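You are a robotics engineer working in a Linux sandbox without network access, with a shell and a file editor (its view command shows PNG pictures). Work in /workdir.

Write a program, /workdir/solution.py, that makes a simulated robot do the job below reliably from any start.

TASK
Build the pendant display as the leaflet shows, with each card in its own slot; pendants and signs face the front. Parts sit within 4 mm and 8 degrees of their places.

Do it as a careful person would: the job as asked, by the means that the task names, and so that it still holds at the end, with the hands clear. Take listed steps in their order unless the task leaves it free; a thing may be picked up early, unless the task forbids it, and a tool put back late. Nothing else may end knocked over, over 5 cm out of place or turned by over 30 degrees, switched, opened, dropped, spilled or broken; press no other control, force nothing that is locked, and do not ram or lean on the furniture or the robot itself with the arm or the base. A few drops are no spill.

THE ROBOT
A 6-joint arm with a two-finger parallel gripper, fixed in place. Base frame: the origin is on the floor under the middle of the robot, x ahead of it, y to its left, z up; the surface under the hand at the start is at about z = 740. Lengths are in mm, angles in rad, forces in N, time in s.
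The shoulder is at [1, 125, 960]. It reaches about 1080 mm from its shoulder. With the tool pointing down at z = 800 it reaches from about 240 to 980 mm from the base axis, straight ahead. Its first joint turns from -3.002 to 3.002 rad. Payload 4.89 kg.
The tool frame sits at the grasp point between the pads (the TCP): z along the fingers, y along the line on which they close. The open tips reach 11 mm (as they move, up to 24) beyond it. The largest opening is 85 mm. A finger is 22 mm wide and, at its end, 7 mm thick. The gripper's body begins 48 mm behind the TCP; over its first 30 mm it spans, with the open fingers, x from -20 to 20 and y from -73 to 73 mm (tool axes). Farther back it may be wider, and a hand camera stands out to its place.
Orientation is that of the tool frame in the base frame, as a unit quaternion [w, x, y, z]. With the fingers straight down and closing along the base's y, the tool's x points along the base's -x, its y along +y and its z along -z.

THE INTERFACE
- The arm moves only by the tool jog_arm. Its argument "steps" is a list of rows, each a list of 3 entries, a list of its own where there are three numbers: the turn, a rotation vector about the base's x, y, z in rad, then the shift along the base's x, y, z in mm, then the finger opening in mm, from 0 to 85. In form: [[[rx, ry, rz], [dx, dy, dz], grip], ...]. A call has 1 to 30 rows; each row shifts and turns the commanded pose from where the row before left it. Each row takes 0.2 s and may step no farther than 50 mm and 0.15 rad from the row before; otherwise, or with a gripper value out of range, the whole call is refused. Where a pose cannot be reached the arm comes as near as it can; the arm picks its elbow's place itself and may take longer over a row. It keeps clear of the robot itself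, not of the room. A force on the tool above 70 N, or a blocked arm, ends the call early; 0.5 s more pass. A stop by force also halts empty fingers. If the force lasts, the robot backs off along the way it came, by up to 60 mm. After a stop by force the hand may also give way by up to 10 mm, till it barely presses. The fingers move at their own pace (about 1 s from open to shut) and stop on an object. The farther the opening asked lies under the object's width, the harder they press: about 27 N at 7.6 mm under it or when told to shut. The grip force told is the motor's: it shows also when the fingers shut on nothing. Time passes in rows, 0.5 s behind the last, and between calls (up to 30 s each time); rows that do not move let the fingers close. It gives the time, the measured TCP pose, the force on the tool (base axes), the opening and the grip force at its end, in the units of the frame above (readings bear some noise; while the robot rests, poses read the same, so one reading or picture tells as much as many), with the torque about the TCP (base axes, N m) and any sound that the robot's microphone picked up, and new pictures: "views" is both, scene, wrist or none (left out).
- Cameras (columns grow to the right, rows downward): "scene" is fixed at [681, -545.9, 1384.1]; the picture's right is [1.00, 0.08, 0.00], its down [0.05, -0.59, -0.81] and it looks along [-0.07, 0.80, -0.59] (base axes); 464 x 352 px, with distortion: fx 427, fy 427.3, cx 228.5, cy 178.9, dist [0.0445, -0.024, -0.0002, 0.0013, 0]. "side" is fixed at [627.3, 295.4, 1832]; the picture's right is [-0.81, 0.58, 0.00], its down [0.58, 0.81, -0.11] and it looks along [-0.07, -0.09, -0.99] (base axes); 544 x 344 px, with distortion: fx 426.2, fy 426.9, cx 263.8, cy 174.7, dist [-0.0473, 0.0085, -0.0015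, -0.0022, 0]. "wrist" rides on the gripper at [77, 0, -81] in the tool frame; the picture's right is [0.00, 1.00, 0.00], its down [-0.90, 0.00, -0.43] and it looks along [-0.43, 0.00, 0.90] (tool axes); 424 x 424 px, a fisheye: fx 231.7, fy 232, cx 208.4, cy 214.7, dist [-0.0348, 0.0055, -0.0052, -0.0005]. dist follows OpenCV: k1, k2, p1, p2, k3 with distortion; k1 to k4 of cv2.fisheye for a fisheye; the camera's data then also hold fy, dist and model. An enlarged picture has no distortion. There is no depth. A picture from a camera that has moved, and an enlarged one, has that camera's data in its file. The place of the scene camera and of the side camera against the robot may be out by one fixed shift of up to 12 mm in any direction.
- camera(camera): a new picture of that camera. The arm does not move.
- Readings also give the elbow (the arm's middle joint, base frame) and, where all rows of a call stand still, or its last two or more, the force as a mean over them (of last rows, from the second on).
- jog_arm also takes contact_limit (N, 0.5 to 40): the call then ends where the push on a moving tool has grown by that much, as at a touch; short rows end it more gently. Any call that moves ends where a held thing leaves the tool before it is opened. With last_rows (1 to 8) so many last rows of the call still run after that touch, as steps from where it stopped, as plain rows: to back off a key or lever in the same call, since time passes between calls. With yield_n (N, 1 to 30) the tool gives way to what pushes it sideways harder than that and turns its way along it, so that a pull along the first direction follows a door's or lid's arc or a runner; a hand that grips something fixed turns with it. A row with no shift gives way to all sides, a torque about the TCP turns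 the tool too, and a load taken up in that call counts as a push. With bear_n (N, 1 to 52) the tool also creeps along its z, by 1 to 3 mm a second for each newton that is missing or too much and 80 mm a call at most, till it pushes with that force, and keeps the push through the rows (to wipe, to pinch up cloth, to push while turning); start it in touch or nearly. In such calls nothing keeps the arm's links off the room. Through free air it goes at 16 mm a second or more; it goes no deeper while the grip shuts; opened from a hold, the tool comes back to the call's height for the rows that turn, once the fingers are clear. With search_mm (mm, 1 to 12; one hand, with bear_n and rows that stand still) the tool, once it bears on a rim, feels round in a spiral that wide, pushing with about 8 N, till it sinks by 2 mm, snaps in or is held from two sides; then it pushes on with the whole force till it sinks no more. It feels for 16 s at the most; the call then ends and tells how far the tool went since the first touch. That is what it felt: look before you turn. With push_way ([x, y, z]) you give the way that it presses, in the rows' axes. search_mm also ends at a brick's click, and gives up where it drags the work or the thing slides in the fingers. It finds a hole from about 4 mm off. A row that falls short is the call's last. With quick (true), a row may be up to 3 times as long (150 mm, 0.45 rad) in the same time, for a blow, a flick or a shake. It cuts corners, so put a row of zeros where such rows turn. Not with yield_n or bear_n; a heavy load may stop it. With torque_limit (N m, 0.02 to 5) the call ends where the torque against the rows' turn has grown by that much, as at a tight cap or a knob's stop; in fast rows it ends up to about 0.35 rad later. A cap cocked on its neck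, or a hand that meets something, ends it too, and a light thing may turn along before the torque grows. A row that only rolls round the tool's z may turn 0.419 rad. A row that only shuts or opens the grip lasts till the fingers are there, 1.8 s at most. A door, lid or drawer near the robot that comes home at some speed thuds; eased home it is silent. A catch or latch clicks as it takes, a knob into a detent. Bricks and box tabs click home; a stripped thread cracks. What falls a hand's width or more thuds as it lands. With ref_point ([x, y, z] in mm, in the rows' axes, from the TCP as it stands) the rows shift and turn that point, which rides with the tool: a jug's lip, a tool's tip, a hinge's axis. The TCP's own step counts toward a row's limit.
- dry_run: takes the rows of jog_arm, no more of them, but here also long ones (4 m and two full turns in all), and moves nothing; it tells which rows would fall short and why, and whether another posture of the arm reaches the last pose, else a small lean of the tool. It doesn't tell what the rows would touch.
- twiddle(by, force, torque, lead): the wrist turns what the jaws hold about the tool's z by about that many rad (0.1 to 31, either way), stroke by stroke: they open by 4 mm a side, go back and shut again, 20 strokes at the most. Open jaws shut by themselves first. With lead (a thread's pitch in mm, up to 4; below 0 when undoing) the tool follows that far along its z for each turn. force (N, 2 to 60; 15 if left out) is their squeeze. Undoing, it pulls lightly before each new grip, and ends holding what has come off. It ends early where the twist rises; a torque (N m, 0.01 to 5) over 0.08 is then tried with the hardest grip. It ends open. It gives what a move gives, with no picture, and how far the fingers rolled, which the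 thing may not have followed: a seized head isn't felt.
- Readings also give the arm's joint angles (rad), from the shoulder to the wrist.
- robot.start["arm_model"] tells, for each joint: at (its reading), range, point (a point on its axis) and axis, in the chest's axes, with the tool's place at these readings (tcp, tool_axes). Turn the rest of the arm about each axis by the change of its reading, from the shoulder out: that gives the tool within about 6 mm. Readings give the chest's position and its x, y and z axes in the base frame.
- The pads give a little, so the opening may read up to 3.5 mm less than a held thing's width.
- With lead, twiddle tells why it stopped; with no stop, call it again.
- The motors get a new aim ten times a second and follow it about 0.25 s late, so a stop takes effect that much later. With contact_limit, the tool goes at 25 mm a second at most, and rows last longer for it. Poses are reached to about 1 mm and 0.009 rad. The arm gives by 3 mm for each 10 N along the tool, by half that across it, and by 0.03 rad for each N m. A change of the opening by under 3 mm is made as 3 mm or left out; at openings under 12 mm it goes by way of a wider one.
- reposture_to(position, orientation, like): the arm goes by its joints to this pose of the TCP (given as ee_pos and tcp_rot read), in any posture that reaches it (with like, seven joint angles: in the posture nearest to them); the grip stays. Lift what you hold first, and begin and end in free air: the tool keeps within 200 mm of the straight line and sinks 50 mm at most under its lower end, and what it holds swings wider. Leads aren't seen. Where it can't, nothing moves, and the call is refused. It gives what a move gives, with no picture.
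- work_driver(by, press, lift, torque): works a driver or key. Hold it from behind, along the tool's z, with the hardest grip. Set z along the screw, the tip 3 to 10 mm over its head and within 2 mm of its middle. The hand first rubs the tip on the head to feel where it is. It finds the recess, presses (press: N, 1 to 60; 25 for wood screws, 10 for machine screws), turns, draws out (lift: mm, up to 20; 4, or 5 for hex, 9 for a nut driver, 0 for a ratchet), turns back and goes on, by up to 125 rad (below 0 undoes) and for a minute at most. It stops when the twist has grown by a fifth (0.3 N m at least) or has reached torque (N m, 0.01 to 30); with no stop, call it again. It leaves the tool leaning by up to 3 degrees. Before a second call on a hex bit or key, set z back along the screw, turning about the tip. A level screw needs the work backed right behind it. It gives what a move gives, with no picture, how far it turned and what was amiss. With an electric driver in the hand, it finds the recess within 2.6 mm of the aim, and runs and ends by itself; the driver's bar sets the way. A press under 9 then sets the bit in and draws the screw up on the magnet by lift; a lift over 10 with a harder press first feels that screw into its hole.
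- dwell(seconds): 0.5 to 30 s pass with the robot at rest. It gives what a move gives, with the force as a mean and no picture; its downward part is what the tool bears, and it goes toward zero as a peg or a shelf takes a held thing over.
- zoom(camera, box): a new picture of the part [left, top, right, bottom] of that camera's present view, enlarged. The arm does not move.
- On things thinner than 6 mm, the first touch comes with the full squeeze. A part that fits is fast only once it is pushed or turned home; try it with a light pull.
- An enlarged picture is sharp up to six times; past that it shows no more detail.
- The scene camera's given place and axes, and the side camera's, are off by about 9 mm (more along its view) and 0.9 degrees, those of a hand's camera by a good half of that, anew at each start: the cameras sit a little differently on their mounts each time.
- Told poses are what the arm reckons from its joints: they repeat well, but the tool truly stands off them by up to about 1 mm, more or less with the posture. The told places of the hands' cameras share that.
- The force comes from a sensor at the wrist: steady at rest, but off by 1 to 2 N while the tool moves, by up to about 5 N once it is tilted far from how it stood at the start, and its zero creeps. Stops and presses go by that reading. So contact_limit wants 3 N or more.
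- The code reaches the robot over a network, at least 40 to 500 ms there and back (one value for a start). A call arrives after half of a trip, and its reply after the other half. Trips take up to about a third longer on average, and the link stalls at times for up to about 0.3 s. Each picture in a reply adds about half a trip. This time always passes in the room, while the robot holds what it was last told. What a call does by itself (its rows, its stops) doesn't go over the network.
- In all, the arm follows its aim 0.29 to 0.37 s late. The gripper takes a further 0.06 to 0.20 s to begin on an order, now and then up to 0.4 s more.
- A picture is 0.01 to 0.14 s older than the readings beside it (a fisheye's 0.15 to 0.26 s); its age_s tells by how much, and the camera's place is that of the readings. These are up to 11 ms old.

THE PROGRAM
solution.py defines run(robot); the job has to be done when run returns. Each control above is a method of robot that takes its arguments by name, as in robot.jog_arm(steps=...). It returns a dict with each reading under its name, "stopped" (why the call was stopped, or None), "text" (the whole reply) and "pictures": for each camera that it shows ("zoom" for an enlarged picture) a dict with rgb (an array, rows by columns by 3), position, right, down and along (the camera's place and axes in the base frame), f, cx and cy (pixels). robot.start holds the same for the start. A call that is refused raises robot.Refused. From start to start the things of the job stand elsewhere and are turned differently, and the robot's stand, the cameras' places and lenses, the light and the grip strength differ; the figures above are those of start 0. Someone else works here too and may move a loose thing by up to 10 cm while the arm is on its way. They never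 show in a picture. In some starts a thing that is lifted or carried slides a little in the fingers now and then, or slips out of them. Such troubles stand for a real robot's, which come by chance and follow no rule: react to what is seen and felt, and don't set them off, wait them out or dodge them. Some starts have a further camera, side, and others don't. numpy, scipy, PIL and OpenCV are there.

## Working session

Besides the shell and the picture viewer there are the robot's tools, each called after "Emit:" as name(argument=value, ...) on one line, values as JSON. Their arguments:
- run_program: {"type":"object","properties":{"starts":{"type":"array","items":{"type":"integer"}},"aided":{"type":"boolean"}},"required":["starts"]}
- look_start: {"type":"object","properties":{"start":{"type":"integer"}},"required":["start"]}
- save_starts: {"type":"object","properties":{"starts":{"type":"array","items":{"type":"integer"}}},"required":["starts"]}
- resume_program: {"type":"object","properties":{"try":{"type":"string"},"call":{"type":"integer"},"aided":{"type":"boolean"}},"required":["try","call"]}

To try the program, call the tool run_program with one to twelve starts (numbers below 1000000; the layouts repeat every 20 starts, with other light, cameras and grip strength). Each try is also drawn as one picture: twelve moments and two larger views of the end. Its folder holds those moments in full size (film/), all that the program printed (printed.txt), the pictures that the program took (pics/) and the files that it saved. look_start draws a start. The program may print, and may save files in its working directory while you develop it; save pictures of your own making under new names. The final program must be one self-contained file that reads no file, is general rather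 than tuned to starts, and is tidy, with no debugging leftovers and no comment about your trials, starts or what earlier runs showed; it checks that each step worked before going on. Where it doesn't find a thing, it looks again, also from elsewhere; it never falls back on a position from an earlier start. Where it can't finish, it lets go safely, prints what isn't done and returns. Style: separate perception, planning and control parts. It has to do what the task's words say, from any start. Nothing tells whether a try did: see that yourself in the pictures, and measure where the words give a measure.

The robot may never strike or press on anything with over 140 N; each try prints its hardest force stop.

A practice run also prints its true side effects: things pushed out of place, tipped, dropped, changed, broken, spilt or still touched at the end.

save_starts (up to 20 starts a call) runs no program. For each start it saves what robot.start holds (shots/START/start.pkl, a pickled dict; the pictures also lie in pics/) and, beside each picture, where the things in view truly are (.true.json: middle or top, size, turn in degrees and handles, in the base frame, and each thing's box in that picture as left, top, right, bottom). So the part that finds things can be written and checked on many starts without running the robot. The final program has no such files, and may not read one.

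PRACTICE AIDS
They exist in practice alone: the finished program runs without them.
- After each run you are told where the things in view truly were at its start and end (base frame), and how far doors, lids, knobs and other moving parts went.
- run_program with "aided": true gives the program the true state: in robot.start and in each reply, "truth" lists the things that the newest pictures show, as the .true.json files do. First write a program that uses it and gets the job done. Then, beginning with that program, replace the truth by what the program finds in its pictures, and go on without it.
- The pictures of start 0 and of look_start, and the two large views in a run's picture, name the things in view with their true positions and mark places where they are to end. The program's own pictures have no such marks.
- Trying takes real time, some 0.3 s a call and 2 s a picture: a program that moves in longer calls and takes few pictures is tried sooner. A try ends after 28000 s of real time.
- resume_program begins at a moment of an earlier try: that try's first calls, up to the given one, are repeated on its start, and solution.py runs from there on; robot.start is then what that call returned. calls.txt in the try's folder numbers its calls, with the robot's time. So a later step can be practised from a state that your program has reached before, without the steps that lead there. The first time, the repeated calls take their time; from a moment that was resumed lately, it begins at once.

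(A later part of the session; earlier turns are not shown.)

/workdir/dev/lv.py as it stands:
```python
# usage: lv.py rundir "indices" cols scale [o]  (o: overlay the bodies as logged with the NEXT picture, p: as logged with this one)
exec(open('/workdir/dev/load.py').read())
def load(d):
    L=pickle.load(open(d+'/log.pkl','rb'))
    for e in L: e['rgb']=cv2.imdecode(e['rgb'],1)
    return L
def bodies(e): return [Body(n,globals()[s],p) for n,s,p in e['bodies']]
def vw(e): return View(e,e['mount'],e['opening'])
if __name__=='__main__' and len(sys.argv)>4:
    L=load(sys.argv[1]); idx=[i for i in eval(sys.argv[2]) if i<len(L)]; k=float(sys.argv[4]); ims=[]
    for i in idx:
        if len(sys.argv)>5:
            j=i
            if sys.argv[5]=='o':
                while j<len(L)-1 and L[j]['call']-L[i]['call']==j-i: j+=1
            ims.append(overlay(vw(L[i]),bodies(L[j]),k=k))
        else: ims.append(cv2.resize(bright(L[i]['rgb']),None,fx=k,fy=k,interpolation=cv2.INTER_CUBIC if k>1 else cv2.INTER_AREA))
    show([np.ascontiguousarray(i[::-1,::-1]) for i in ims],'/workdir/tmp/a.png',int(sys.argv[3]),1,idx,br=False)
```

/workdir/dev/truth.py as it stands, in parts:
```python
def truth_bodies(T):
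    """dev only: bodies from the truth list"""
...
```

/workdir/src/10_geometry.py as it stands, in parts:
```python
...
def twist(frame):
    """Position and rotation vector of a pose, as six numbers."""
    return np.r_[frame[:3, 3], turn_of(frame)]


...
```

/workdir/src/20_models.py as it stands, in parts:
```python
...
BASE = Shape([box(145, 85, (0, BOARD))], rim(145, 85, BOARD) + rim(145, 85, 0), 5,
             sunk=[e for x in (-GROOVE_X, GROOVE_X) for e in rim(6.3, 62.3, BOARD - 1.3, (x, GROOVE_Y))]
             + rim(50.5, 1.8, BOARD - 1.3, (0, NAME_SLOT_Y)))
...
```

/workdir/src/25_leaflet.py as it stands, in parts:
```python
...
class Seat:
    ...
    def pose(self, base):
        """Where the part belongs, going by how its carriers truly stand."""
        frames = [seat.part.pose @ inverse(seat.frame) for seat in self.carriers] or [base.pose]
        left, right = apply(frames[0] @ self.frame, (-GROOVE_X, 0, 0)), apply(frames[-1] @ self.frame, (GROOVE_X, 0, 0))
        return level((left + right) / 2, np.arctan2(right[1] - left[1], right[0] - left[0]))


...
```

```bash
cd /workdir; ls runs; ls runs/010_start4; cat runs/010_start4/notes.txt | cut -c1-200
```

```text
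002_start0
003_start12
004_start12
005_start0
005_start1
006_start10
006_start13
006_start15
006_start2
006_start3
006_start8
007_start1
008_start4
009_start4
010_start3
010_start4
010_start5
010_start6
010_start7
010_start9
calls.txt
film
film.png
log.pkl
notes.txt
pics
printed.txt
solution.py
[6|2] base 0.8354401
[6|2] rack 0.83274573
[6|2] tray 0.772289
[14|6] mount [-0.01   6.23   5.466 -0.002 -0.008  0.003] [(0.86), (0.87), (0.95)]
[14|6] leaflet 0.72146416 [611.692 331.585 740.769   0.      0.     -0.681]
[16|7] tray parts [[0.7200000286102295, 0.6800000071525574, 0.6499999761581421], [0.3700000047683716, 0.4099999964237213, 0.5400000214576721]]
[16|7] rail? 0.9 [195. 455. 767.] 1.0
[16|7] rail? 0.89 [231. 418. 768.] 1.0
[16|7] rail? 0.82 [268. 381. 768.] 1.0
[16|7] rail? 0.63 [199. 454. 773.] 0.0
[16|7] rail? 0.56 [271. 379. 772.] 0.0
[16|7] rail? 0.55 [235. 416. 773.] 0.0
[16|7] rail? 0.5 [211. 438. 771.] 0.0
[16|7] rail? 0.5 [253. 394. 770.] -0.0
[16|7] rail? 0.49 [217. 435. 767.] 1.0
[16|7] rail? 0.44 [249. 406. 768.] 1.0
[18|8] rack [(0.35), (0.81)] [0.78 0.83 0.72 0.72 0.71 0.85 0.81 0.71 0.85 0.76 0.86 0.83 0.7 ] 1
[27|12] mount [-0.438  5.974  5.737 -0.002 -0.007 -0.   ] [(0.86), (0.82), (0.94), (0.88), (0.87), (0.74), (0.79)]
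[30|13] pick side 0.83 [-0.144  0.001 -0.163 -0.     0.     0.004]
[34|15] pick side 0.78 [ 0.395 -0.295 -0.545 -0.    -0.     0.   ]
[36|15] grip 11.9 [-0.6  0.7  0.4]
[40|17] group base 0.91 [ 0.051 -0.245 -0.309 -0.    -0.001 -0.002]
[40|17] held 0.64 [ 0.056  0.057  0.123  0.001  0.    -0.003]
[40|17] miss 0.79 [ 0.431 -0.484 15.065 -0.004 -0.001  0.003] arm [ 0.402 -0.615  0.487 -0.005 -0.001  0.003]
[43|19] group base 0.91 [ 0.114 -0.048 -0.07   0.001  0.    -0.001]
[43|19] held 0.77 [-0.006  0.062 -0.155  0.001 -0.    -0.003]
[43|19] miss 1.63 [ 0.896 -1.181  0.331 -0.003 -0.001  0.003] arm [ 0.799 -1.026  0.56  -0.004 -0.001  0.002]
[46|21] group base 0.89 [-0.119 -0.071 -0.02   0.001 -0.    -0.   ]
[46|21] held 0.76 [ 0.107  0.074 -0.039  0.001  0.001 -0.002]
[46|21] miss 0.79 [ 0.549 -0.313  0.289 -0.004 -0.001  0.004] arm [ 0.371 -0.208  0.148 -0.003 -0.002  0.003]
[47|21] TEXT []
[47|21] STOP stopped in row 15: the force on the tool changed by as muc [0.2 0.8 0. ]
[47|21] down True [ 0.41  -0.291  0.789 -0.004 -0.001  0.004] [0.2 0.8 0. ]
[50|22] SEATED left side 0.89 [ 0.218 -0.088 -0.049  0.001  0.005  0.004]
[52|23] pick side 0.82 [ 0.276  0.344 -0.407 -0.    -0.001  0.   ]
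[56|25] pick side 0.75 [ 0.331  0.057  0.102 -0.    -0.    -0.001]
[58|25] grip 11.9 [-0.6  0.4  0.4]
[62|27] group base 0.9 [0.121 0.015 0.106 0.    0.002 0.004]
[62|27] held 0.65 [ 0.067 -0.099  0.388 -0.     0.     0.003]
[62|27] miss 1.16 [-0.729 -0.684 14.654 -0.002 -0.006 -0.004] arm [-0.157 -0.565  0.113 -0.002 -0.006 -0.003]
[65|29] group base 0.91 [-0.086  0.113  0.309  0.001  0.001  0.001]
[65|29] held 0.72 [ 0.141 -0.064  0.238 -0.    -0.001  0.002]
[65|29] miss 0.78 [ 0.071 -0.566 -0.219 -0.002 -0.007 -0.005] arm [ 0.177 -0.512  0.162 -0.002 -0.006 -0.004]
[66|29] TEXT []
[66|29] STOP stopped in row 16: the force on the tool changed by as muc [0.1 0.6 0.2]
[66|29] down True [ 0.309 -0.194 -0.166 -0.003 -0.004 -0.005] [0.1 0.6 0.2]
[69|30] SEATED right side 0.88 [-0.059  0.094 -0.002  0.003 -0.001 -0.006]
[72|32] pick rail 0.92 [-0.325 -0.384  0.248  0.    -0.     0.004]
[75|34] pick rail 0.94 [ 0.257 -0.022 -0.02  -0.    -0.001 -0.001]
[77|34] grip 24.0 [-0.6  0.4  0.3]
[81|36] group base 0.78 [-0.396  0.167 -0.109  0.     0.    -0.003]
[81|36] held 0.97 [-0.028 -0.023  0.318  0.    -0.003  0.   ]
[81|36] miss 1.41 [ 0.288 -0.581 14.663  0.001 -0.009  0.006] arm [-0.178 -0.415  0.236  0.    -0.004  0.003]
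[84|38] group base 0.77 [ 0.065 -0.211 -0.151  0.001 -0.001 -0.   ]
[84|38] held 0.97 [-0.048  0.006  0.338 -0.    -0.003  0.001]
[84|38] miss 0.6 [ 0.314  0.233  0.21   0.    -0.008 -0.002] arm [ 0.367 -0.027  0.02   0.    -0.008 -0.002]
[85|38] TEXT []
[85|38] STOP stopped in row 17: the force on the tool changed by as muc [ 0.6  0.6 -0.2]
[85|38] down True [ 0.097  0.455  0.31   0.    -0.001 -0.   ] [ 0.6  0.6 -0.2]
[89|40] SEATED bottom rail 0.95 [ 0.166  0.475  0.355 -0.005 -0.    -0.002]
[92|42] pick rail 0.92 [ 0.222 -0.238 -0.019  0.    -0.     0.003]
[95|44] pick rail 0.93 [ 0.022 -0.032 -0.144  0.    -0.001 -0.   ]
[97|44] grip 24.0 [0.1 0.  1. ]
[101|46] group base 0.79 [ 0.032 -0.114  0.173  0.004  0.    -0.   ]
[101|46] held 0.97 [-0.369 -0.025  0.107  0.     0.     0.003]
[101|46] miss 0.75 [-0.184 -0.42  14.003  0.003 -0.004  0.004] arm [ 0.227 -0.718  0.087  0.003 -0.004  0.001]
[104|48] group base 0.84 [ 0.182 -0.004 -0.165  0.001 -0.001  0.   ]
[104|48] held 0.97 [-0.39  -0.041  0.246  0.     0.001  0.003]
[104|48] miss 0.52 [ 0.035 -0.111  0.594  0.003 -0.003  0.003] arm [ 0.207 -0.143  0.294  0.002 -0.004  0.004]
[105|48] TEXT []
[105|48] STOP stopped in row 17: the force on the tool changed by as muc [0.6 0.9 0.1]
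[105|48] down True [ 0.461  0.324  0.494  0.003 -0.003  0.003] [0.6 0.9 0.1]
[109|50] SEATED middle rail 0.93 [ 0.09   0.077  0.27  -0.001 -0.002  0.003]
[112|52] pick rail 0.94 [ 0.403  0.181 -0.408  0.    -0.001  0.003]
[115|54] pick rail 0.93 [-0.258 -0.269 -0.043 -0.    -0.001  0.001]
[117|54] grip 24.0 [0.1 1.1 0.7]
[121|56] group base 0.85 [-0.437  0.102 -0.007  0.001  0.002 -0.   ]
[121|56] held 0.97 [ 0.143 -0.009 -0.552  0.     0.     0.002]
[121|56] miss 1.05 [ 0.813 -0.101 13.496  0.003 -0.006  0.004] arm [ 0.378 -0.095  0.086  0.002 -0.005  0.001]
[124|58] group base 0.84 [ 0.247  0.001  0.031  0.    -0.     0.   ]
[124|58] held 0.97 [ 0.143 -0.033 -0.529  0.    -0.     0.002]
[124|58] miss 0.93 [-0.243 -0.644  0.059  0.003 -0.006  0.004] arm [-0.022 -0.658  0.084  0.003 -0.005  0.004]
[127|60] group base 0.85 [ 0.134  0.118  0.051  0.    -0.    -0.   ]
[127|60] held 0.97 [ 0.125 -0.024 -0.526  0.     0.     0.002]
[127|60] miss 0.98 [ 0.432 -0.344 -0.202 -0.001  0.002  0.004] arm [ 0.589 -0.237 -0.153 -0.001  0.002  0.003]
[130|62] group base 0.85 [-0.177 -0.314 -0.08  -0.     0.    -0.   ]
[130|62] held 0.97 [ 0.137 -0.025 -0.526  0.    -0.     0.002]
[130|62] miss 1.04 [ 0.001  0.569  0.593 -0.001  0.002 -0.005] arm [-0.156  0.284  0.497 -0.001  0.002 -0.005]
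[132|62] TEXT []
[132|62] STOP stopped in row 17: the force on the tool changed by as muc [ 0.3  0.4 -0.3]
[132|62] down True [ 0.461  0.024  0.195 -0.001 -0.004 -0.003] [ 0.3  0.4 -0.3]
[136|64] SEATED top rail 0.91 [ 0.254  0.179  0.265 -0.002 -0.002 -0.003]
[138|65] rack 0.52 [-0.028  3.163 -0.095 -0.001 -0.001  0.005]
[138|65] lean [ 0.011 -0.231  0.051  0.057  0.    -0.001]
[138|65] pick black ring card 0.7 [-0.365  2.734 -0.641 -0.019 -0.001  0.002]
[140|66] rack 0.75 [-0.265 -0.434  0.18  -0.    -0.     0.002]
[140|66] lean [ 0.009  0.103  0.039  0.061  0.    -0.004]
[140|66] pick black ring card 0.72 [-0.415 -0.433  0.145 -0.    -0.     0.002]
[142|66] grip 1.9 [ 0.1 -0.3 -0.3]
[145|67] group base 0.78 [ 0.087  0.161  0.212 -0.001 -0.003  0.001]
[145|67] held 0.69 [-0.003 -0.402  0.    -0.002 -0.    -0.002]
[145|67] miss 0.28 [-0.031  0.201 14.541 -0.001 -0.003 -0.005] arm [-0.228  0.703  0.465  0.001 -0.003 -0.002]
[147|68] group base 0.8 [ 0.053  0.17   0.21   0.    -0.    -0.   ]
[147|68] held 0.69 [ 0.001 -0.018 -0.001  0.001 -0.     0.   ]
[147|68] miss 1.28 [-0.715  0.934  0.062  0.001 -0.002  0.006] arm [-0.465  0.386  0.26  -0.003 -0.002  0.003]
[149|69] group base 0.79 [-0.106 -0.225  0.05   0.    -0.    -0.001]
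[149|69] held 0.9 [-0.002 -0.189  0.    -0.001 -0.    -0.001]
[149|69] miss 0.38 [-0.221 -0.247 -0.043 -0.001 -0.002 -0.004] arm [-0.337 -0.274 -0.028  0.    -0.002 -0.004]
[150|69] TEXT []
[150|69] STOP stopped in row 20: the force on the tool changed by as muc [0.1 0.3 1. ]
[150|69] down True [-0.119 -0.048 -1.743 -0.001 -0.002 -0.004] [0.1 0.3 1. ]
[153|70] SEATED black ring card 0.59 [ 0.012  0.288 -0.002  0.007 -0.    -0.005]
[155|71] rack 0.68 [-0.547  0.214 -0.037 -0.     0.    -0.003]
[155|71] lean [ 0.012  0.116  0.043  0.06   0.    -0.002]
[155|71] pick black diamond card 0.7 [-0.514  0.589 -0.169 -0.008 -0.     0.   ]
[157|72] rack 0.73 [ 0.06  -0.113  0.051 -0.    -0.     0.006]
[157|72] lean [ 0.002 -0.084  0.025  0.059  0.    -0.006]
[157|72] pick black diamond card 0.72 [ 0.412 -0.111  0.07  -0.    -0.     0.006]
[159|72] grip 1.9 [ 0.   0.3 -0.8]
[162|73] group base 0.89 [-0.19   0.026 -0.176  0.001  0.001  0.   ]
[162|73] held 0.66 [-0.002 -0.169  0.    -0.002 -0.    -0.001]
[162|73] miss 1.5 [ 0.758 -1.26  14.499 -0.002 -0.002 -0.002] arm [ 0.371 -0.829  0.405 -0.    -0.002 -0.   ]
[164|74] group base 0.86 [ 0.082  0.155  0.08   0.    -0.    -0.001]
[164|74] held 0.66 [-0.001 -0.027 -0.    -0.    -0.    -0.002]
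[164|74] miss 0.72 [ 0.193 -0.729  0.318 -0.001 -0.003 -0.001] arm [ 0.289 -0.708  0.402 -0.003 -0.003 -0.002]
[165|74] TEXT []
[165|74] STOP stopped in row 20: the force on the tool changed by as muc [-0.3  1.4  0.7]
[165|74] down True [-0.007 -0.695 -1.082 -0.002 -0.001 -0.001] [-0.3  1.4  0.7]
[168|75] SEATED black diamond card 0.84 [-0.011 -0.404  0.002  0.004 -0.001  0.005]
[170|76] rack 0.71 [ 0.595  0.435 -0.378 -0.001  0.    -0.009]
[170|76] lean [ 0.009 -0.075  0.059  0.062  0.     0.002]
[170|76] pick black round card 0.65 [ 1.361 -2.086 -0.777 -0.053 -0.    -0.017]
[172|77] rack 0.73 [-0.415 -0.043  0.115 -0.    -0.    -0.001]
[172|77] lean [-0.003  0.131  0.038  0.062 -0.     0.001]
[172|77] pick black round card 0.66 [-0.366 -0.127  0.111 -0.    -0.    -0.001]
[174|77] grip 1.9 [ 0.4  0.6 -0.5]
[177|78] group base 0.94 [-0.004 -0.145  0.001  0.     0.     0.   ]
[177|78] held 0.92 [-0.    -0.074  0.    -0.001  0.    -0.002]
[177|78] miss 0.31 [ 0.02  -0.312 14.863  0.001 -0.    -0.002] arm [ 0.029 -0.384  0.858  0.002 -0.    -0.   ]
[179|79] group base 0.94 [-0.063  0.086 -0.295 -0.     0.001 -0.   ]
[179|79] held 0.9 [-0.001 -0.154  0.    -0.001 -0.    -0.002]
[179|79] miss 0.44 [ 0.366 -0.225  0.88   0.     0.    -0.002] arm [ 0.385 -0.035  0.181  0.001  0.    -0.002]
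[180|79] TEXT []
[180|79] STOP stopped in row 21: the force on the tool changed by as muc [0.2 0.8 0. ]
[180|79] down True [ 0.022 -0.602 -2.52   0.     0.    -0.002] [0.2 0.8 0. ]
[183|80] SEATED black round card 0.87 [-0.057  0.088  0.     0.009 -0.001  0.002]
[185|81] rack 0.82 [ 0.469 -0.775  0.508 -0.001 -0.     0.003]
[185|81] lean [ 0.012 -0.006  0.061  0.062  0.    -0.002]
[185|81] pick black bar card 0.76 [-0.002 -1.207  0.051 -0.018 -0.     0.018]
[187|82] rack 0.82 [ 0.099  0.161  0.114  0.    -0.    -0.   ]
[187|82] lean [-0.     0.107  0.038  0.06   0.     0.001]
[187|82] pick black bar card 0.71 [ 0.109  0.18   0.099  0.    -0.    -0.   ]
[189|82] grip 1.9 [0.5 1.3 0. ]
[192|83] group base 0.86 [-0.202 -0.043 -0.077  0.001 -0.002  0.001]
[192|83] held 0.92 [-0.    -0.015  0.     0.     0.    -0.001]
[192|83] miss 0.98 [ 1.082 -0.267 14.132  0.    -0.007 -0.007] arm [ 0.699 -0.285  0.252  0.    -0.007 -0.005]
[194|84] group base 0.88 [ 0.371  0.178  0.025  0.    -0.001 -0.   ]
[194|84] held 0.91 [-0.     0.082  0.     0.001  0.    -0.001]
[194|84] miss 1.01 [ 0.867 -0.472  0.281  0.001 -0.007 -0.007] arm [ 1.134 -0.398  0.428 -0.    -0.007 -0.006]
[196|85] group base 0.88 [-0.213 -0.175 -0.133  0.    -0.    -0.   ]
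[196|85] held 0.71 [-0.002 -0.002 -0.    -0.    -0.    -0.002]
[196|85] miss 0.84 [ 0.445 -0.692  0.472 -0.004  0.001  0.001] arm [ 0.214 -0.806  0.369 -0.003  0.001  0.002]
[197|85] TEXT []
[197|85] STOP stopped in row 21: the force on the tool changed by as muc [ 0.3  0.7 -0.2]
[197|85] down True [ 0.505 -0.772 -1.528 -0.004  0.001  0.001] [ 0.3  0.7 -0.2]
[200|86] SEATED black bar card 0.77 [ 0.003 -0.248 -0.013  0.004 -0.     0.005]
[202|87] rack 0.83 [ 0.239  0.137 -0.298  0.    -0.     0.001]
[202|87] lean [ 0.01   0.13   0.044  0.062  0.    -0.001]
[202|87] pick teal bar card 0.89 [-0.188 -0.606  0.02  -0.018 -0.001  0.005]
[204|88] rack 0.82 [ 0.038  0.307  0.272 -0.    -0.    -0.002]
[204|88] lean [ 0.011  1.232  0.045  0.056  0.    -0.007]
[204|88] pick teal bar card 0.62 [-0.07   0.431  0.265 -0.    -0.    -0.002]
[206|88] grip 1.9 [-0.8  0.6 -0.1]
[209|89] group base 0.7 [ 0.563 -0.048  0.147 -0.002  0.001 -0.001]
[209|89] held 0.83 [-0.002  0.075  0.     0.001 -0.    -0.001]
[209|89] miss 0.27 [ 0.004 -0.313 13.042 -0.001 -0.     0.001] arm [ 0.626 -0.228 -0.625 -0.002 -0.     0.001]
[211|90] group base 0.73 [ 0.099  0.178 -0.038  0.    -0.     0.   ]
[211|90] held 0.78 [-0.001  0.004  0.     0.    -0.    -0.002]
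[211|90] miss 0.33 [ 0.392 -0.1   -0.458 -0.002 -0.001  0.001] arm [ 0.504  0.145 -0.522 -0.001 -0.001  0.001]
[212|90] TEXT []
[212|90] STOP stopped in row 19: the force on the tool changed by as muc [0.3 0.9 0.4]
[212|90] down True [ 1.038  0.303 -0.958 -0.002  0.001  0.001] [0.3 0.9 0.4]
[215|91] SEATED teal bar card 0.61 [ 0.037  0.325 -0.003  0.01   0.001 -0.001]
[217|92] rack 0.69 [-1.069 -0.227 -0.141 -0.    -0.    -0.002]
[217|92] lean [0.008 0.341 0.058 0.062 0.    0.002]
[217|92] pick teal ring card 0.86 [-0.122  0.318 -0.506 -0.019 -0.    -0.027]
[219|93] rack 0.66 [ 0.252  0.045 -0.263 -0.    -0.     0.001]
[219|93] lean [0.005 0.311 0.055 0.063 0.    0.002]
[219|93] pick teal ring card 0.85 [ 0.159  0.117 -0.264 -0.    -0.     0.001]
[221|93] grip 1.9 [ 0.9  0.8 -0.2]
[224|94] group base 0.78 [-0.625 -0.08  -0.306  0.     0.     0.   ]
[224|94] held 0.88 [-0.002 -0.234  0.    -0.001 -0.    -0.   ]
[224|94] miss 0.51 [ 0.49   0.094 13.49  -0.     0.003 -0.004] arm [-0.076  0.238 -0.799  0.001  0.003 -0.004]
[226|95] group base 0.8 [ 0.175  0.029 -0.145 -0.001  0.001  0.   ]
[226|95] held 0.87 [-0.001 -0.007  0.     0.001 -0.    -0.   ]
[226|95] miss 0.25 [-0.197 -0.06  -0.523  0.001  0.003 -0.004] arm [ 0.137 -0.206 -0.614 -0.001  0.003 -0.005]
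[227|95] TEXT []
[227|95] STOP stopped in row 19: the force on the tool changed by as muc [ 0.7  0.9 -0.3]
[227|95] down True [ 0.127  0.175 -1.223  0.001  0.003 -0.004] [ 0.7  0.9 -0.3]
[230|96] SEATED teal ring card 0.62 [ 0.03   0.383 -0.01   0.007  0.001 -0.004]
[232|97] rack 0.7 [ 0.246 -0.143 -0.08   0.001  0.     0.005]
[232|97] lean [ 0.025  0.067  0.077  0.063  0.001 -0.003]
[232|97] pick teal diamond card 0.84 [ 0.784 -2.408 -0.121 -0.065  0.     0.01 ]
[234|98] rack 0.71 [ 0.139  0.08   0.16   0.001  0.    -0.   ]
[234|98] lean [ 0.005 -0.015  0.032  0.061  0.    -0.001]
[234|98] pick teal diamond card 0.83 [ 0.137  0.06   0.139  0.001  0.    -0.   ]
[236|98] grip 1.9 [ 0.   0.6 -0.7]
[239|99] group base 0.76 [1.075 0.06  0.239 0.003 0.002 0.002]
[239|99] held 0.59 [-0.001 -0.018  0.    -0.    -0.    -0.   ]
[239|99] miss 0.82 [-0.606 -0.523 14.347 -0.004 -0.002 -0.002] arm [ 0.289 -0.656  0.594 -0.004 -0.002 -0.002]
[241|100] group base 0.75 [ 0.661 -0.063 -0.392 -0.003  0.002  0.008]
[241|100] held 0.82 [-0.002  0.064  0.     0.001 -0.    -0.003]
[241|100] miss 0.45 [ 0.197 -0.29   1.232 -0.003 -0.002 -0.005] arm [ 0.098 -0.256  0.771 -0.004 -0.002 -0.002]
[242|100] TEXT []
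[242|100] STOP stopped in row 10: the force on the tool changed by as muc [-0.3  0.4  0.6]
[242|100] down True [ 0.241 -0.01  11.432 -0.003 -0.002 -0.005] [-0.3  0.4  0.6]
[245|101] SEATED teal diamond card 0.93 [-0.156 -0.087  0.006 -0.002 -0.004  0.001]
[247|102] rack 0.82 [ 0.199 -0.279  0.573  0.    -0.    -0.001]
[247|102] lean [ 0.005  0.21   0.048  0.065  0.    -0.001]
[247|102] pick teal round card 0.88 [-0.346  1.19   0.211  0.01   0.001 -0.027]
[249|103] rack 0.78 [-0.134  0.156  0.091 -0.    -0.     0.   ]
[249|103] lean [ 0.009  2.037  0.067  0.063 -0.    -0.002]
[249|103] pick teal round card 0.61 [-0.133  0.138  0.063 -0.    -0.     0.   ]
[251|103] grip 1.9 [-0.3  0.9 -0.8]
[254|104] group base 0.58 [ 2.462  0.608 -0.613  0.002  0.002  0.022]
[254|104] held 0.88 [-0.001 -0.132 -0.    -0.001 -0.    -0.002]
[254|104] miss 3.22 [ 3.658  0.321 12.996 -0.001  0.    -0.005] arm [-0.576  0.739 -0.596  0.     0.    -0.002]
[256|105] group base 0.22 [-0.58   2.06  -0.505  0.003 -0.    -0.024]
[256|105] TROUBLE teal round card the display is not where it was tool [560.444 138.098 889.965  -0.974  -2.986   0.   ]
[262|108] rack 0.79 [ 0.081 -0.178 -0.734 -0.     0.001  0.001]
[262|108] lean [ 0.006  2.12   0.07   0.064  0.    -0.003]
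[262|108] pick white round card 0.62 [ 0.395  3.347 -1.063  0.052 -0.    -0.005]
[264|109] rack 0.79 [-0.277  0.197  0.485 -0.     0.    -0.   ]
[264|109] lean [ 0.013 -0.959  0.005  0.012  0.    -0.005]
[264|109] pick white round card 0.64 [-0.269  0.199  0.465 -0.     0.    -0.   ]
[266|109] grip 1.9 [ 0.3  0.8 -0.8]
[269|110] group base 0.13 [-1.996  4.782 -0.155  0.001 -0.    -0.077]
[269|110] TROUBLE white round card the display is not where it was tool [431.158 197.58  880.952   1.135   2.927  -0.007]
[273|112] TROUBLE white bar card no room to grip the white bar card tool [430.999 197.529 980.944   1.136   2.928  -0.008]
[279|115] rack 0.62 [ 0.087 -0.309 -0.009  0.    -0.    -0.002]
[279|115] lean [ 0.008 -0.066  0.06   0.059  0.     0.   ]
[279|115] pick white ring card 0.77 [ 0.347  1.434 -0.724  0.021 -0.001  0.006]
[281|116] rack 0.64 [-0.092 -0.202  0.219  0.     0.    -0.001]
[281|116] lean [ 0.002  1.824 -0.001  0.013  0.    -0.011]
[281|116] pick white ring card 0.54 [-0.04  -0.164  0.257  0.     0.    -0.001]
[283|116] grip 1.9 [-0.3  0.7 -0.6]
[286|117] group base 0.08 [ 0.472 -3.187  0.372  0.001 -0.    -0.139]
[286|117] TROUBLE white ring card the display is not where it was tool [483.308 142.479 885.538  -1.671  -2.489  -0.145]
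[292|120] rack 0.86 [ 0.104  0.603 -0.132  0.     0.     0.001]
[292|120] lean [ 0.002  2.458  0.06   0.065 -0.    -0.002]
[292|120] pick white diamond card 0.54 [ 0.242  4.    -0.772  0.07  -0.     0.009]
[294|121] rack 0.74 [ 0.706 -0.009  0.115  0.001  0.001  0.   ]
[294|121] lean [ 0.003  1.197 -0.005  0.014  0.    -0.016]
[294|121] pick white diamond card 0.73 [ 0.712 -0.012  0.108  0.001  0.001  0.   ]
[296|121] grip 1.9 [ 0.2 -1.1 -0.5]
[299|122] group base 0.3 [  3.534 -13.969   2.987   0.     -0.      0.002]
[299|122] TROUBLE white diamond card the display is not where it was tool [457.359 114.088 900.36    2.623   1.726  -0.002]
[303|124] TROUBLE nameplate no room to grip the nameplate tool [ 456.932  114.176 1000.58     2.623    1.726   -0.002]
[310|128] pick header 0.79 [ 2.117  0.311 -0.04  -0.001 -0.     0.003]
[313|130] pick header 0.83 [ 0.05  -0.182  0.085  0.005 -0.    -0.003]
[315|130] grip 4.1 [ 0.3  0.1 -0.3]
[319|132] group base 0.0 [-0.  0. -0. -0.  0. -0.]
[319|132] TROUBLE header the display is not where it was tool [ 540.164  270.374 1063.757    2.686    1.626   -0.   ]
```

```bash
cd /workdir; python3 dev/lv.py runs/010_start4 "[89,91,94,96,99,100,101,104,105]" 3 1.1 o; python3 - <<'E'
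exec(open('/workdir/dev/lv.py').read().split("if __name__")[0])
L=load('runs/010_start4')
for i in (17,67,89,94,99,100,101,104,105,110):
    T=truth_bodies(L[i]['truth'] or [])
    b=[x for x in T if x.shape is BASE]; mine=[x for x in bodies(L[i]) if x.name=='base'][0]
    print(i,L[i]['rgb'].shape,twist(b[0].pose) if b else None,twist(mine.pose))
E
```

```text
17 (424, 424, 3) [490.    184.    740.      0.      0.     -0.628] [489.326 182.903 740.488   0.      0.     -0.627]
67 (424, 424, 3) [490.    184.    740.      0.      0.     -0.628] [488.818 182.665 740.246   0.009   0.     -0.629]
89 (424, 424, 3) [490.    184.    740.      0.      0.     -0.628] [488.782 182.927 740.144   0.01   -0.005  -0.628]
94 (424, 424, 3) [490.    184.    740.      0.      0.     -0.628] [489.393 182.643 740.255   0.008  -0.004  -0.629]
99 (424, 424, 3) [490.    184.    740.      0.      0.     -0.628] [489.002 182.87  739.802   0.009  -0.003  -0.629]
100 (424, 424, 3) [490.    184.    740.      0.      0.     -0.628] [489.91  182.282 740.041   0.012  -0.002  -0.627]
101 (424, 424, 3) [490.    184.    740.      0.      0.     -0.628] [490.419 181.843 739.648   0.01    0.     -0.619]
104 (424, 424, 3) [490.    184.    740.      0.      0.     -0.628] [490.419 181.843 739.648   0.01    0.     -0.619]
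105 (424, 424, 3) [490.    184.    740.      0.      0.     -0.628] [492.884 180.869 739.032   0.013   0.002  -0.597]
110 (424, 424, 3) [490.    184.    740.      0.      0.     -0.628] [493.535 182.885 738.568   0.015   0.001  -0.62 ]
```

View /workdir/tmp/a.png

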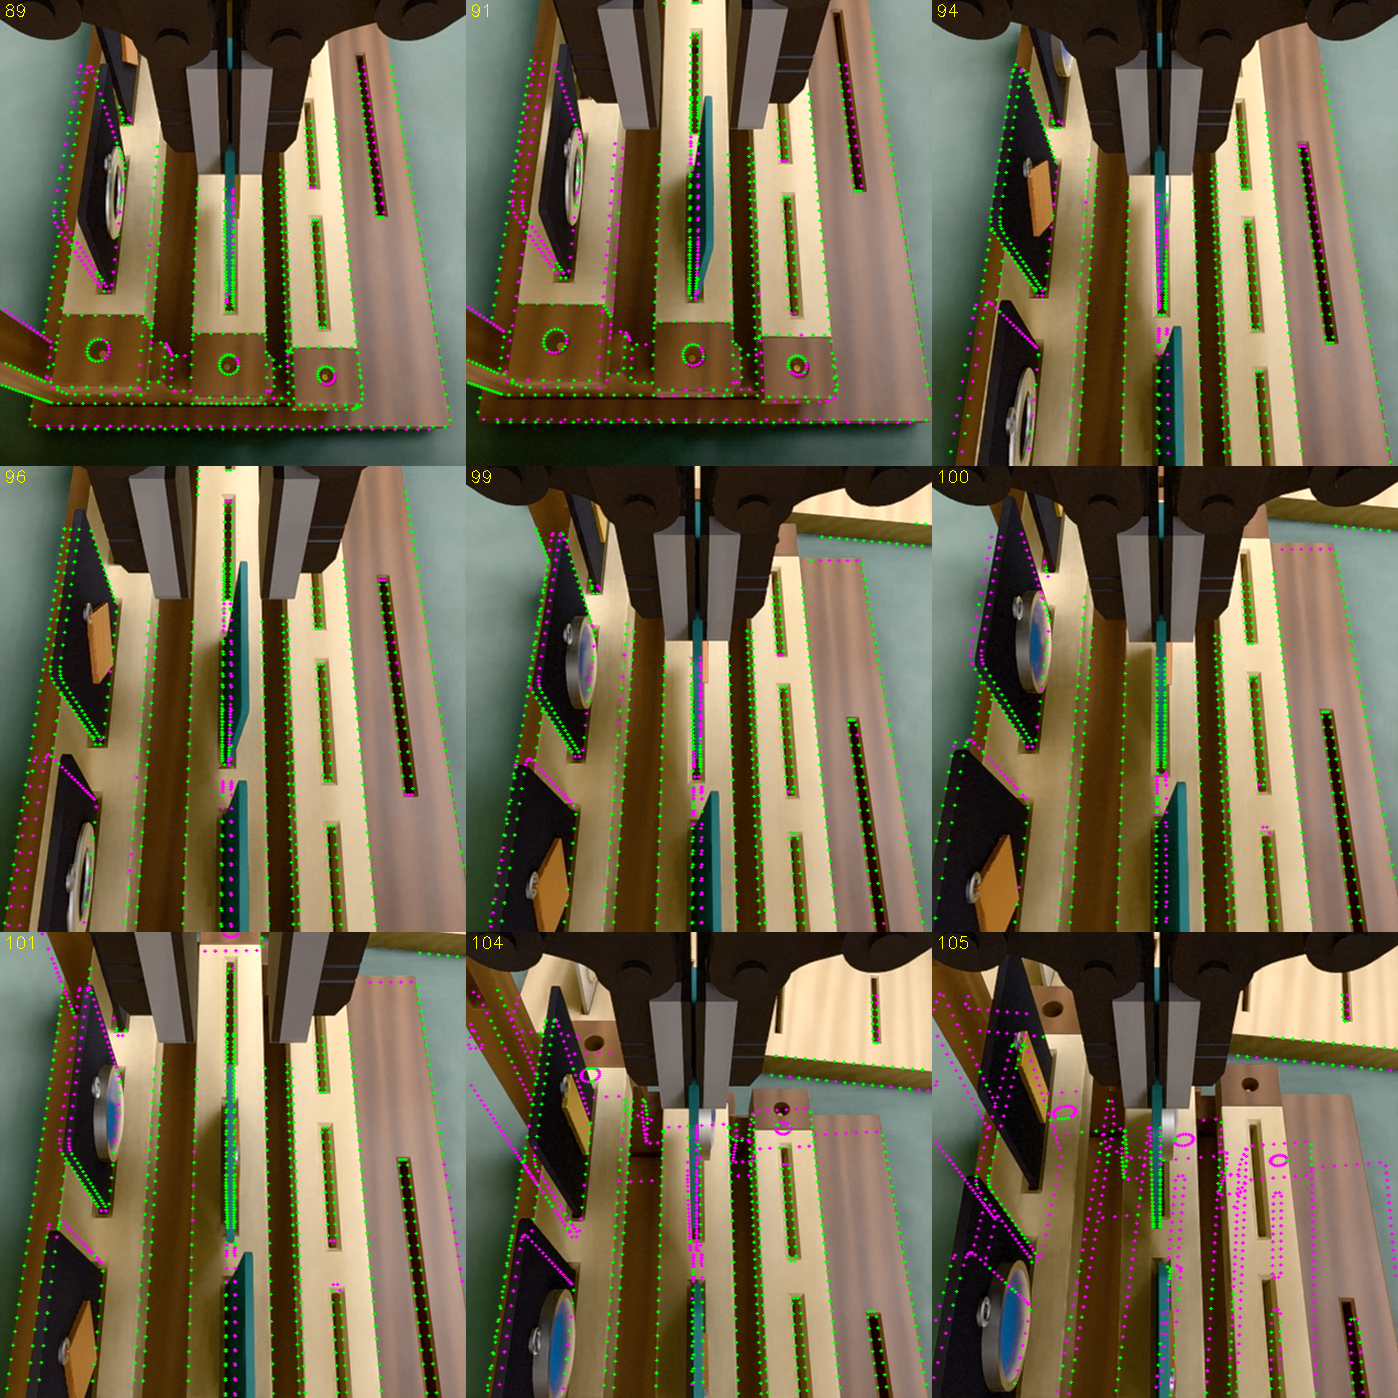

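```bash
cd /workdir; python3 - <<'E'
exec(open('/workdir/dev/lv.py').read().split("if __name__")[0])
L=load('runs/010_start4')
for i in (17,67,89,94,99,100,101,104,105,110):
    mine=[x for x in bodies(L[i]) if x.name=='base'][0]
    print(i,np.linalg.det(mine.pose[:3,:3])-1)
E
for k in 3 5 6 7 9; do echo == $k; grep -E "down|TROUBLE|CRASH|SEATED" runs/010_start$k/notes.txt | cut -c1-130 | head -27; done
```

```text
17 -7.771561172376096e-16
67 -8.568649123574801e-10
89 -5.059573507193438e-05
94 -0.00045526946910379174
99 -0.004089971412667315
100 -0.012219799056026437
101 -0.03621325140419984
104 -0.03621325140419984
105 -0.10475304552339049
110 -0.282489011107272
== 3
[44|19] down True [-0.124 -0.148  0.598 -0.004 -0.002 -0.002] [-0.1 -0.6  0.3]
[47|20] SEATED left side 0.85 [-0.269 -0.018  0.007  0.002 -0.004 -0.   ]
[66|29] down True [-0.007 -0.518  0.236 -0.001 -0.001  0.002] [ 0.3 -0.7  0.3]
[69|30] SEATED right side 0.87 [-0.222  0.195 -0.026 -0.    -0.004 -0.   ]
[88|40] down True [-0.043 -0.641  0.517 -0.002 -0.002 -0.002] [-0.2  0.   0.1]
[92|42] SEATED bottom rail 0.92 [-0.107 -0.608  0.414  0.006  0.    -0.003]
[115|54] down True [ 0.258  0.146  0.297  0.003 -0.004 -0.003] [ 0.2 -0.3  0. ]
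[119|56] SEATED middle rail 0.88 [ 0.133  0.181  0.13  -0.002 -0.004 -0.004]
[135|64] down True [ 0.402  0.342  0.078  0.005 -0.003  0.002] [ 0.  -0.5  0.4]
[139|66] SEATED top rail 0.93 [ 0.412  0.175  0.139 -0.002 -0.005 -0.   ]
[151|70] down True [-0.433  0.255 -1.731 -0.002  0.001  0.003] [ 0.  -0.9  0.5]
[154|71] SEATED black ring card 0.61 [-0.015  0.367 -0.     0.014 -0.    -0.003]
[168|76] down True [-0.688  0.058 -0.773 -0.    -0.001  0.001] [-0.4 -0.3  0.1]
[171|77] SEATED black diamond card 0.59 [ 0.018  0.698  0.003  0.017  0.001 -0.008]
[183|81] down True [-0.496  0.017 -1.377  0.002  0.002  0.004] [-0.2 -0.1  0.5]
[186|82] SEATED black round card 0.67 [ 0.017  0.459  0.004  0.014  0.    -0.005]
[200|87] down True [-0.28   0.073 -2.133 -0.     0.002  0.002] [-0.4 -0.2  0.3]
[203|88] SEATED black bar card 0.45 [ 0.019  0.061  0.013 -0.008 -0.001 -0.005]
[215|92] down True [ 0.081  0.801  0.311  0.003 -0.003  0.003] [ 0.  -0.7  0.4]
[218|93] SEATED teal bar card 0.92 [-0.065  0.523  0.016  0.004 -0.002  0.003]
[232|98] down True [-0.33  -0.158 -0.756  0.    -0.     0.001] [ 0.3 -0.5  0.7]
[235|99] SEATED teal ring card 0.67 [-0.039  0.214 -0.003  0.008 -0.001  0.001]
[244|102] TROUBLE teal diamond card the display is not where it was tool [595.019 106.357 904.948  -1.332  -2.844   0.   ]
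[257|107] TROUBLE teal round card the display is not where it was tool [631.357  55.489 901.857   1.342   2.84    0.   ]
[270|112] TROUBLE white round card the display is not where it was tool [495.488 170.359 874.272  -1.23   -2.89    0.002]
[283|117] TROUBLE white bar card the display is not where it was tool [535.821 131.644 863.332   1.001   2.973  -0.001]
[290|120] TROUBLE white ring card the fingers met something at the white ring card tool [788.595  14.426 864.901   1.266   2.872  
== 5
[43|17] down True [-0.175 -0.349  1.395 -0.001  0.001  0.001] [0.8 0.  0.5]
[46|18] SEATED left side 0.78 [ 0.179  0.073 -0.219  0.001 -0.002 -0.002]
[67|28] down True [-0.071 -0.297  0.458  0.003 -0.001  0.004] [ 0.7  0.1 -0.3]
[70|29] SEATED right side 0.85 [-0.248 -0.391 -0.098  0.     0.003 -0.001]
[93|41] down True [ 0.727  0.664 -0.181  0.002  0.001 -0.004] [ 0.6 -0.2  0.4]
[97|43] SEATED bottom rail 0.89 [ 1.021  0.294  0.298 -0.002 -0.008 -0.003]
[113|51] down True [-0.501  0.712  0.345 -0.001 -0.001  0.004] [0.1 0.  0.6]
[117|53] SEATED middle rail 0.87 [-0.617  0.889  0.139 -0.007 -0.005  0.002]
[133|61] down True [-0.044  0.469  0.667 -0.005 -0.002 -0.001] [ 0.9 -0.5  0.2]
[137|63] SEATED top rail 0.85 [-0.422  0.4    0.489 -0.002 -0.005 -0.001]
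[151|68] down True [ 0.004  0.311 -1.548  0.003 -0.001  0.   ] [ 0.3 -0.1  1. ]
[154|69] SEATED black ring card 0.31 [-0.105  0.734 -0.018 -0.003 -0.002 -0.002]
[169|74] down True [ 0.496 -0.809 -0.266 -0.004  0.001  0.001] [ 0.8  0.5 -0.2]
[172|75] SEATED black diamond card 0.38 [ 0.267 -1.122  0.031 -0.032  0.005 -0.002]
[187|80] down True [ 0.23  -0.125 -2.457 -0.    -0.003  0.001] [ 0.3  0.  -0.2]
[190|81] SEATED black round card 0.47 [-0.09   0.136 -0.038  0.003 -0.004 -0.002]
[205|86] down True [-0.215  0.061 -1.249  0.005  0.     0.007] [ 0.5 -0.3 -0.3]
[208|87] SEATED black bar card 0.48 [ 0.163 -0.563  0.017 -0.008  0.003  0.004]
[220|91] down True [ 0.03   0.144  3.31   0.005 -0.001  0.001] [0.4 0.  0.5]
[223|92] SEATED teal bar card 0.34 [ 0.06  -0.215 -0.008 -0.011  0.001  0.001]
[233|95] TROUBLE teal ring card the display is not where it was tool [577.607  96.747 901.141  -2.085   2.349   0.008]
[246|100] TROUBLE teal diamond card the display is not where it was tool [584.556 159.388 901.46    2.074  -2.357  -0.007]
[259|105] TROUBLE teal round card the display is not where it was tool [599.225 213.799 903.224   2.018  -2.405  -0.004]
[272|110] TROUBLE white round card the display is not where it was tool [641.118  67.343 877.528   1.763  -2.599  -0.01 ]
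[276|112] TROUBLE white bar card no room to grip the white bar card tool [641.431  67.362 977.75    1.764  -2.599  -0.01 ]
[280|114] TROUBLE white ring card no room to grip the white ring card tool [ 641.254   67.429 1078.029    1.764   -2.599   -0.009]
[284|116] TROUBLE white diamond card no room to grip the white diamond card tool [ 641.142   67.548 1177.341    1.763   -2.599   -
== 6
[44|19] down True [ 0.125  0.655  0.144 -0.002 -0.    -0.002] [0.5 0.2 0.3]
[47|20] SEATED left side 0.87 [-0.04   0.553 -0.087 -0.001  0.002  0.001]
[63|27] down True [-0.261 -0.003 -0.439  0.002 -0.001 -0.003] [ 0.1 -0.3  0.8]
[66|28] SEATED right side 0.87 [-0.095  0.323 -0.018 -0.002 -0.002  0.001]
[89|40] down True [ 0.238 -0.298  0.171 -0.001  0.002  0.004] [0.2 0.2 0.7]
[93|42] SEATED bottom rail 0.89 [ 0.129 -0.174  0.01   0.001 -0.003  0.003]
[109|50] down True [0.069 0.538 0.236 0.001 0.001 0.003] [0.5 0.1 1.1]
[113|52] SEATED middle rail 0.87 [ 0.139  0.471  0.053 -0.005 -0.004  0.002]
[129|60] down True [ 0.219  0.039 -0.556  0.     0.003  0.003] [0.5 0.6 0.6]
[133|62] SEATED top rail 0.89 [ 0.02  -0.22   0.054  0.001 -0.004  0.002]
[145|66] down True [-0.002  0.452 -1.436 -0.002  0.002  0.001] [ 0.3 -0.3  0.8]
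[148|67] SEATED black ring card 0.43 [-0.054  0.037 -0.002  0.003 -0.    -0.018]
[160|71] down True [ 0.204  0.4   -1.559  0.003  0.     0.004] [0.1 0.1 0.6]
[163|72] SEATED black diamond card 0.6 [-0.095  0.204  0.004 -0.001 -0.003  0.003]
[175|76] down True [ 0.457 -0.1   -1.917  0.     0.001  0.003] [ 0.9 -0.1  1.1]
[178|77] SEATED black round card 0.59 [-0.108  1.403  0.01   0.025 -0.002 -0.021]
[190|81] down True [-0.148  0.816  6.673  0.002  0.004  0.005] [0.5 0.3 0.6]
[193|82] SEATED black bar card 0.39 [-0.05   0.336 -0.001  0.001 -0.002 -0.002]
[205|86] down True [ 0.088  0.513 10.359  0.007  0.004  0.003] [0.2 0.7 0.7]
[208|87] SEATED teal bar card 0.5 [-0.085  0.246 -0.021 -0.006 -0.004  0.009]
[222|92] down True [-0.736  0.059  9.498 -0.002 -0.    -0.006] [ 0.5 -0.2  0. ]
[225|93] SEATED teal ring card 0.67 [ 0.018  0.639  0.002  0.017  0.    -0.004]
[237|97] down True [-1.508 -0.209 11.076  0.004  0.003  0.001] [0.4 0.3 0.3]
[240|98] SEATED teal diamond card 0.68 [-0.13   0.986  0.027  0.027 -0.003 -0.012]
[253|103] TROUBLE teal round card the display is not where it was tool [696.51  258.231 892.771   1.134   2.929  -0.   ]
[266|108] TROUBLE white round card the display is not where it was tool [535.566 351.366 882.415  -1.047  -2.957   0.002]
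[279|113] TROUBLE white bar card the display is not where it was tool [578.067 319.599 881.943  -0.823  -3.03   -0.008]
== 7
[50|23] down True [-0.298 -0.504 11.459 -0.006 -0.003 -0.002] [-0.9 -0.7  0.2]
[53|24] SEATED left side 0.87 [-0.62   0.109  0.203  0.001 -0.001 -0.001]
[69|31] down True [ 0.436 -0.619 -0.49  -0.004 -0.001 -0.004] [-0.1 -0.8  0.7]
[72|32] SEATED right side 0.85 [ 0.253  0.006 -0.029  0.003  0.005 -0.003]
[88|40] down True [ 0.667  0.341  0.376 -0.001 -0.002 -0.003] [-0.4 -0.4  0.2]
[92|42] SEATED bottom rail 0.94 [ 0.637 -0.114  0.05   0.001 -0.004 -0.004]
[108|50] down True [ 0.468  0.131  0.367 -0.004 -0.003  0.002] [-0.5 -0.6  0.5]
[112|52] SEATED middle rail 0.89 [ 0.26  -0.335  0.13   0.004 -0.003  0.001]
[128|60] down True [-0.601  0.576  0.423  0.    -0.001  0.001] [-0.5 -0.7  0.7]
[132|62] SEATED top rail 0.92 [-0.72   0.16   0.287 -0.001 -0.     0.001]
[146|67] down True [-0.108  0.448 -0.367  0.002  0.001  0.002] [-1.2 -0.7  0.9]
[149|68] SEATED black ring card 0.62 [-0.011 -0.065 -0.004 -0.004 -0.     0.004]
[161|72] down True [-0.243  0.285 -0.439  0.001  0.002  0.001] [-0.6 -0.7  1. ]
[164|73] SEATED black diamond card 0.81 [-0.055 -0.413  0.01  -0.01  -0.001 -0.001]
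[176|77] down True [ 0.168  0.005 -1.005  0.004 -0.001 -0.001] [-1.1 -0.7  1. ]
[179|78] SEATED black round card 0.6 [ 0.053  0.067  0.003  0.01   0.001 -0.003]
[191|82] down True [-0.052  0.134 -0.163  0.003  0.003  0.005] [-0.4 -0.6  0.9]
[194|83] SEATED black bar card 0.64 [-0.085  0.026 -0.001 -0.02  -0.003 -0.001]
[208|88] down True [-0.253  0.57  -0.745  0.    -0.     0.   ] [-0.7 -0.6  1. ]
[211|89] SEATED teal bar card 0.8 [-0.054 -1.089  0.004 -0.014 -0.     0.023]
[223|93] down True [-0.314  1.232 -0.767  0.002  0.006  0.003] [-0.5 -0.3  0.9]
[226|94] SEATED teal ring card 0.93 [-0.007  0.59   0.007  0.001 -0.     0.003]
[241|100] TROUBLE teal diamond card the display is not where it was tool [588.758 303.712 891.542  -1.176  -2.91    0.004]
[254|105] TROUBLE teal round card the display is not where it was tool [634.404 264.497 908.687  -1.106  -2.936   0.   ]
[258|107] TROUBLE white round card no room to grip the white round card tool [ 634.782  264.827 1008.053   -1.106   -2.935   -0.  
[262|109] TROUBLE white bar card no room to grip the white bar card tool [ 634.889  264.81  1108.469   -1.106   -2.935    0.   ]
[266|111] TROUBLE white ring card no room to grip the white ring card tool [ 634.274  264.61  1208.257   -1.106   -2.935    0.   ]
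== 9
[44|19] down True [-0.251  0.167  0.06  -0.    -0.006  0.004] [ 0.3 -0.7  0.3]
[47|20] SEATED left side 0.86 [-0.257  0.442  0.021  0.001 -0.006  0.004]
[63|27] down True [ 0.934  0.106 -1.006  0.001 -0.006 -0.001] [ 0.  -0.5  0.3]
[66|28] SEATED right side 0.85 [ 0.359  0.054 -0.082  0.001  0.003 -0.001]
[85|38] down True [ 0.264  0.522  0.313 -0.003 -0.    -0.004] [ 0.3 -0.5  0.5]
[89|40] SEATED bottom rail 0.91 [ 0.301  0.344  0.103 -0.002 -0.003 -0.005]
[105|48] down True [ 0.765  0.433  0.448 -0.005 -0.002  0.001] [-0.6 -0.5 -0.1]
[109|50] SEATED middle rail 0.92 [ 0.504  0.334  0.259 -0.003 -0.003 -0.001]
[131|62] down True [ 0.27   0.427  0.409 -0.003 -0.     0.003] [-0.4 -0.1 -0.3]
[135|64] SEATED top rail 0.9 [ 0.054  0.258  0.187 -0.002 -0.002  0.001]
[147|68] down True [-0.559 -0.109 -2.336 -0.003  0.005  0.004] [-0.3 -0.5  0.3]
[150|69] SEATED black ring card 0.33 [ 0.081  0.569 -0.008  0.     0.    -0.009]
[162|73] down True [ 0.262 -0.143 -1.292 -0.002  0.001  0.005] [-0.1 -0.2  0.1]
[165|74] SEATED black diamond card 0.31 [ 0.029  0.169  0.005 -0.012 -0.    -0.017]
[177|78] down True [-0.366  0.441 -2.757  0.003  0.002  0.005] [-1.  -0.4  0.9]
[180|79] SEATED black round card 0.33 [ 0.097  0.599 -0.01   0.001  0.    -0.006]
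[192|83] down True [-0.107  0.412 -2.109  0.005 -0.002  0.005] [ 0.4 -0.5  0.4]
[195|84] SEATED black bar card 0.67 [-0.136  0.348 -0.059 -0.001 -0.005  0.004]
[207|88] down True [ 1.038  0.661 -0.824  0.01  -0.002  0.005] [-0.7 -0.5  0.8]
[210|89] SEATED teal bar card 0.42 [ 0.011 -0.026  0.01  -0.01  -0.    -0.019]
[222|93] down True [-0.377  1.23  -1.094  0.007 -0.002  0.002] [ 0.1 -0.3  0. ]
[225|94] SEATED teal ring card 0.37 [-0.005 -0.002  0.003 -0.013 -0.    -0.02 ]
[237|98] down True [-0.204  0.738 -1.358  0.004  0.    -0.001] [ 0.  -0.3  0.2]
[240|99] SEATED teal diamond card 0.43 [-0.027  0.037 -0.005 -0.017 -0.001 -0.02 ]
[253|104] TROUBLE teal round card the display is not where it was tool [547.91  194.676 895.293   1.207   2.899  -0.001]
[257|106] TROUBLE white round card no room to grip the white round card tool [547.795 194.779 995.281   1.207   2.899  -0.001]
[261|108] TROUBLE white bar card no room to grip the white bar card tool [ 547.901  194.887 1094.88     1.207    2.9     -0.001]
```

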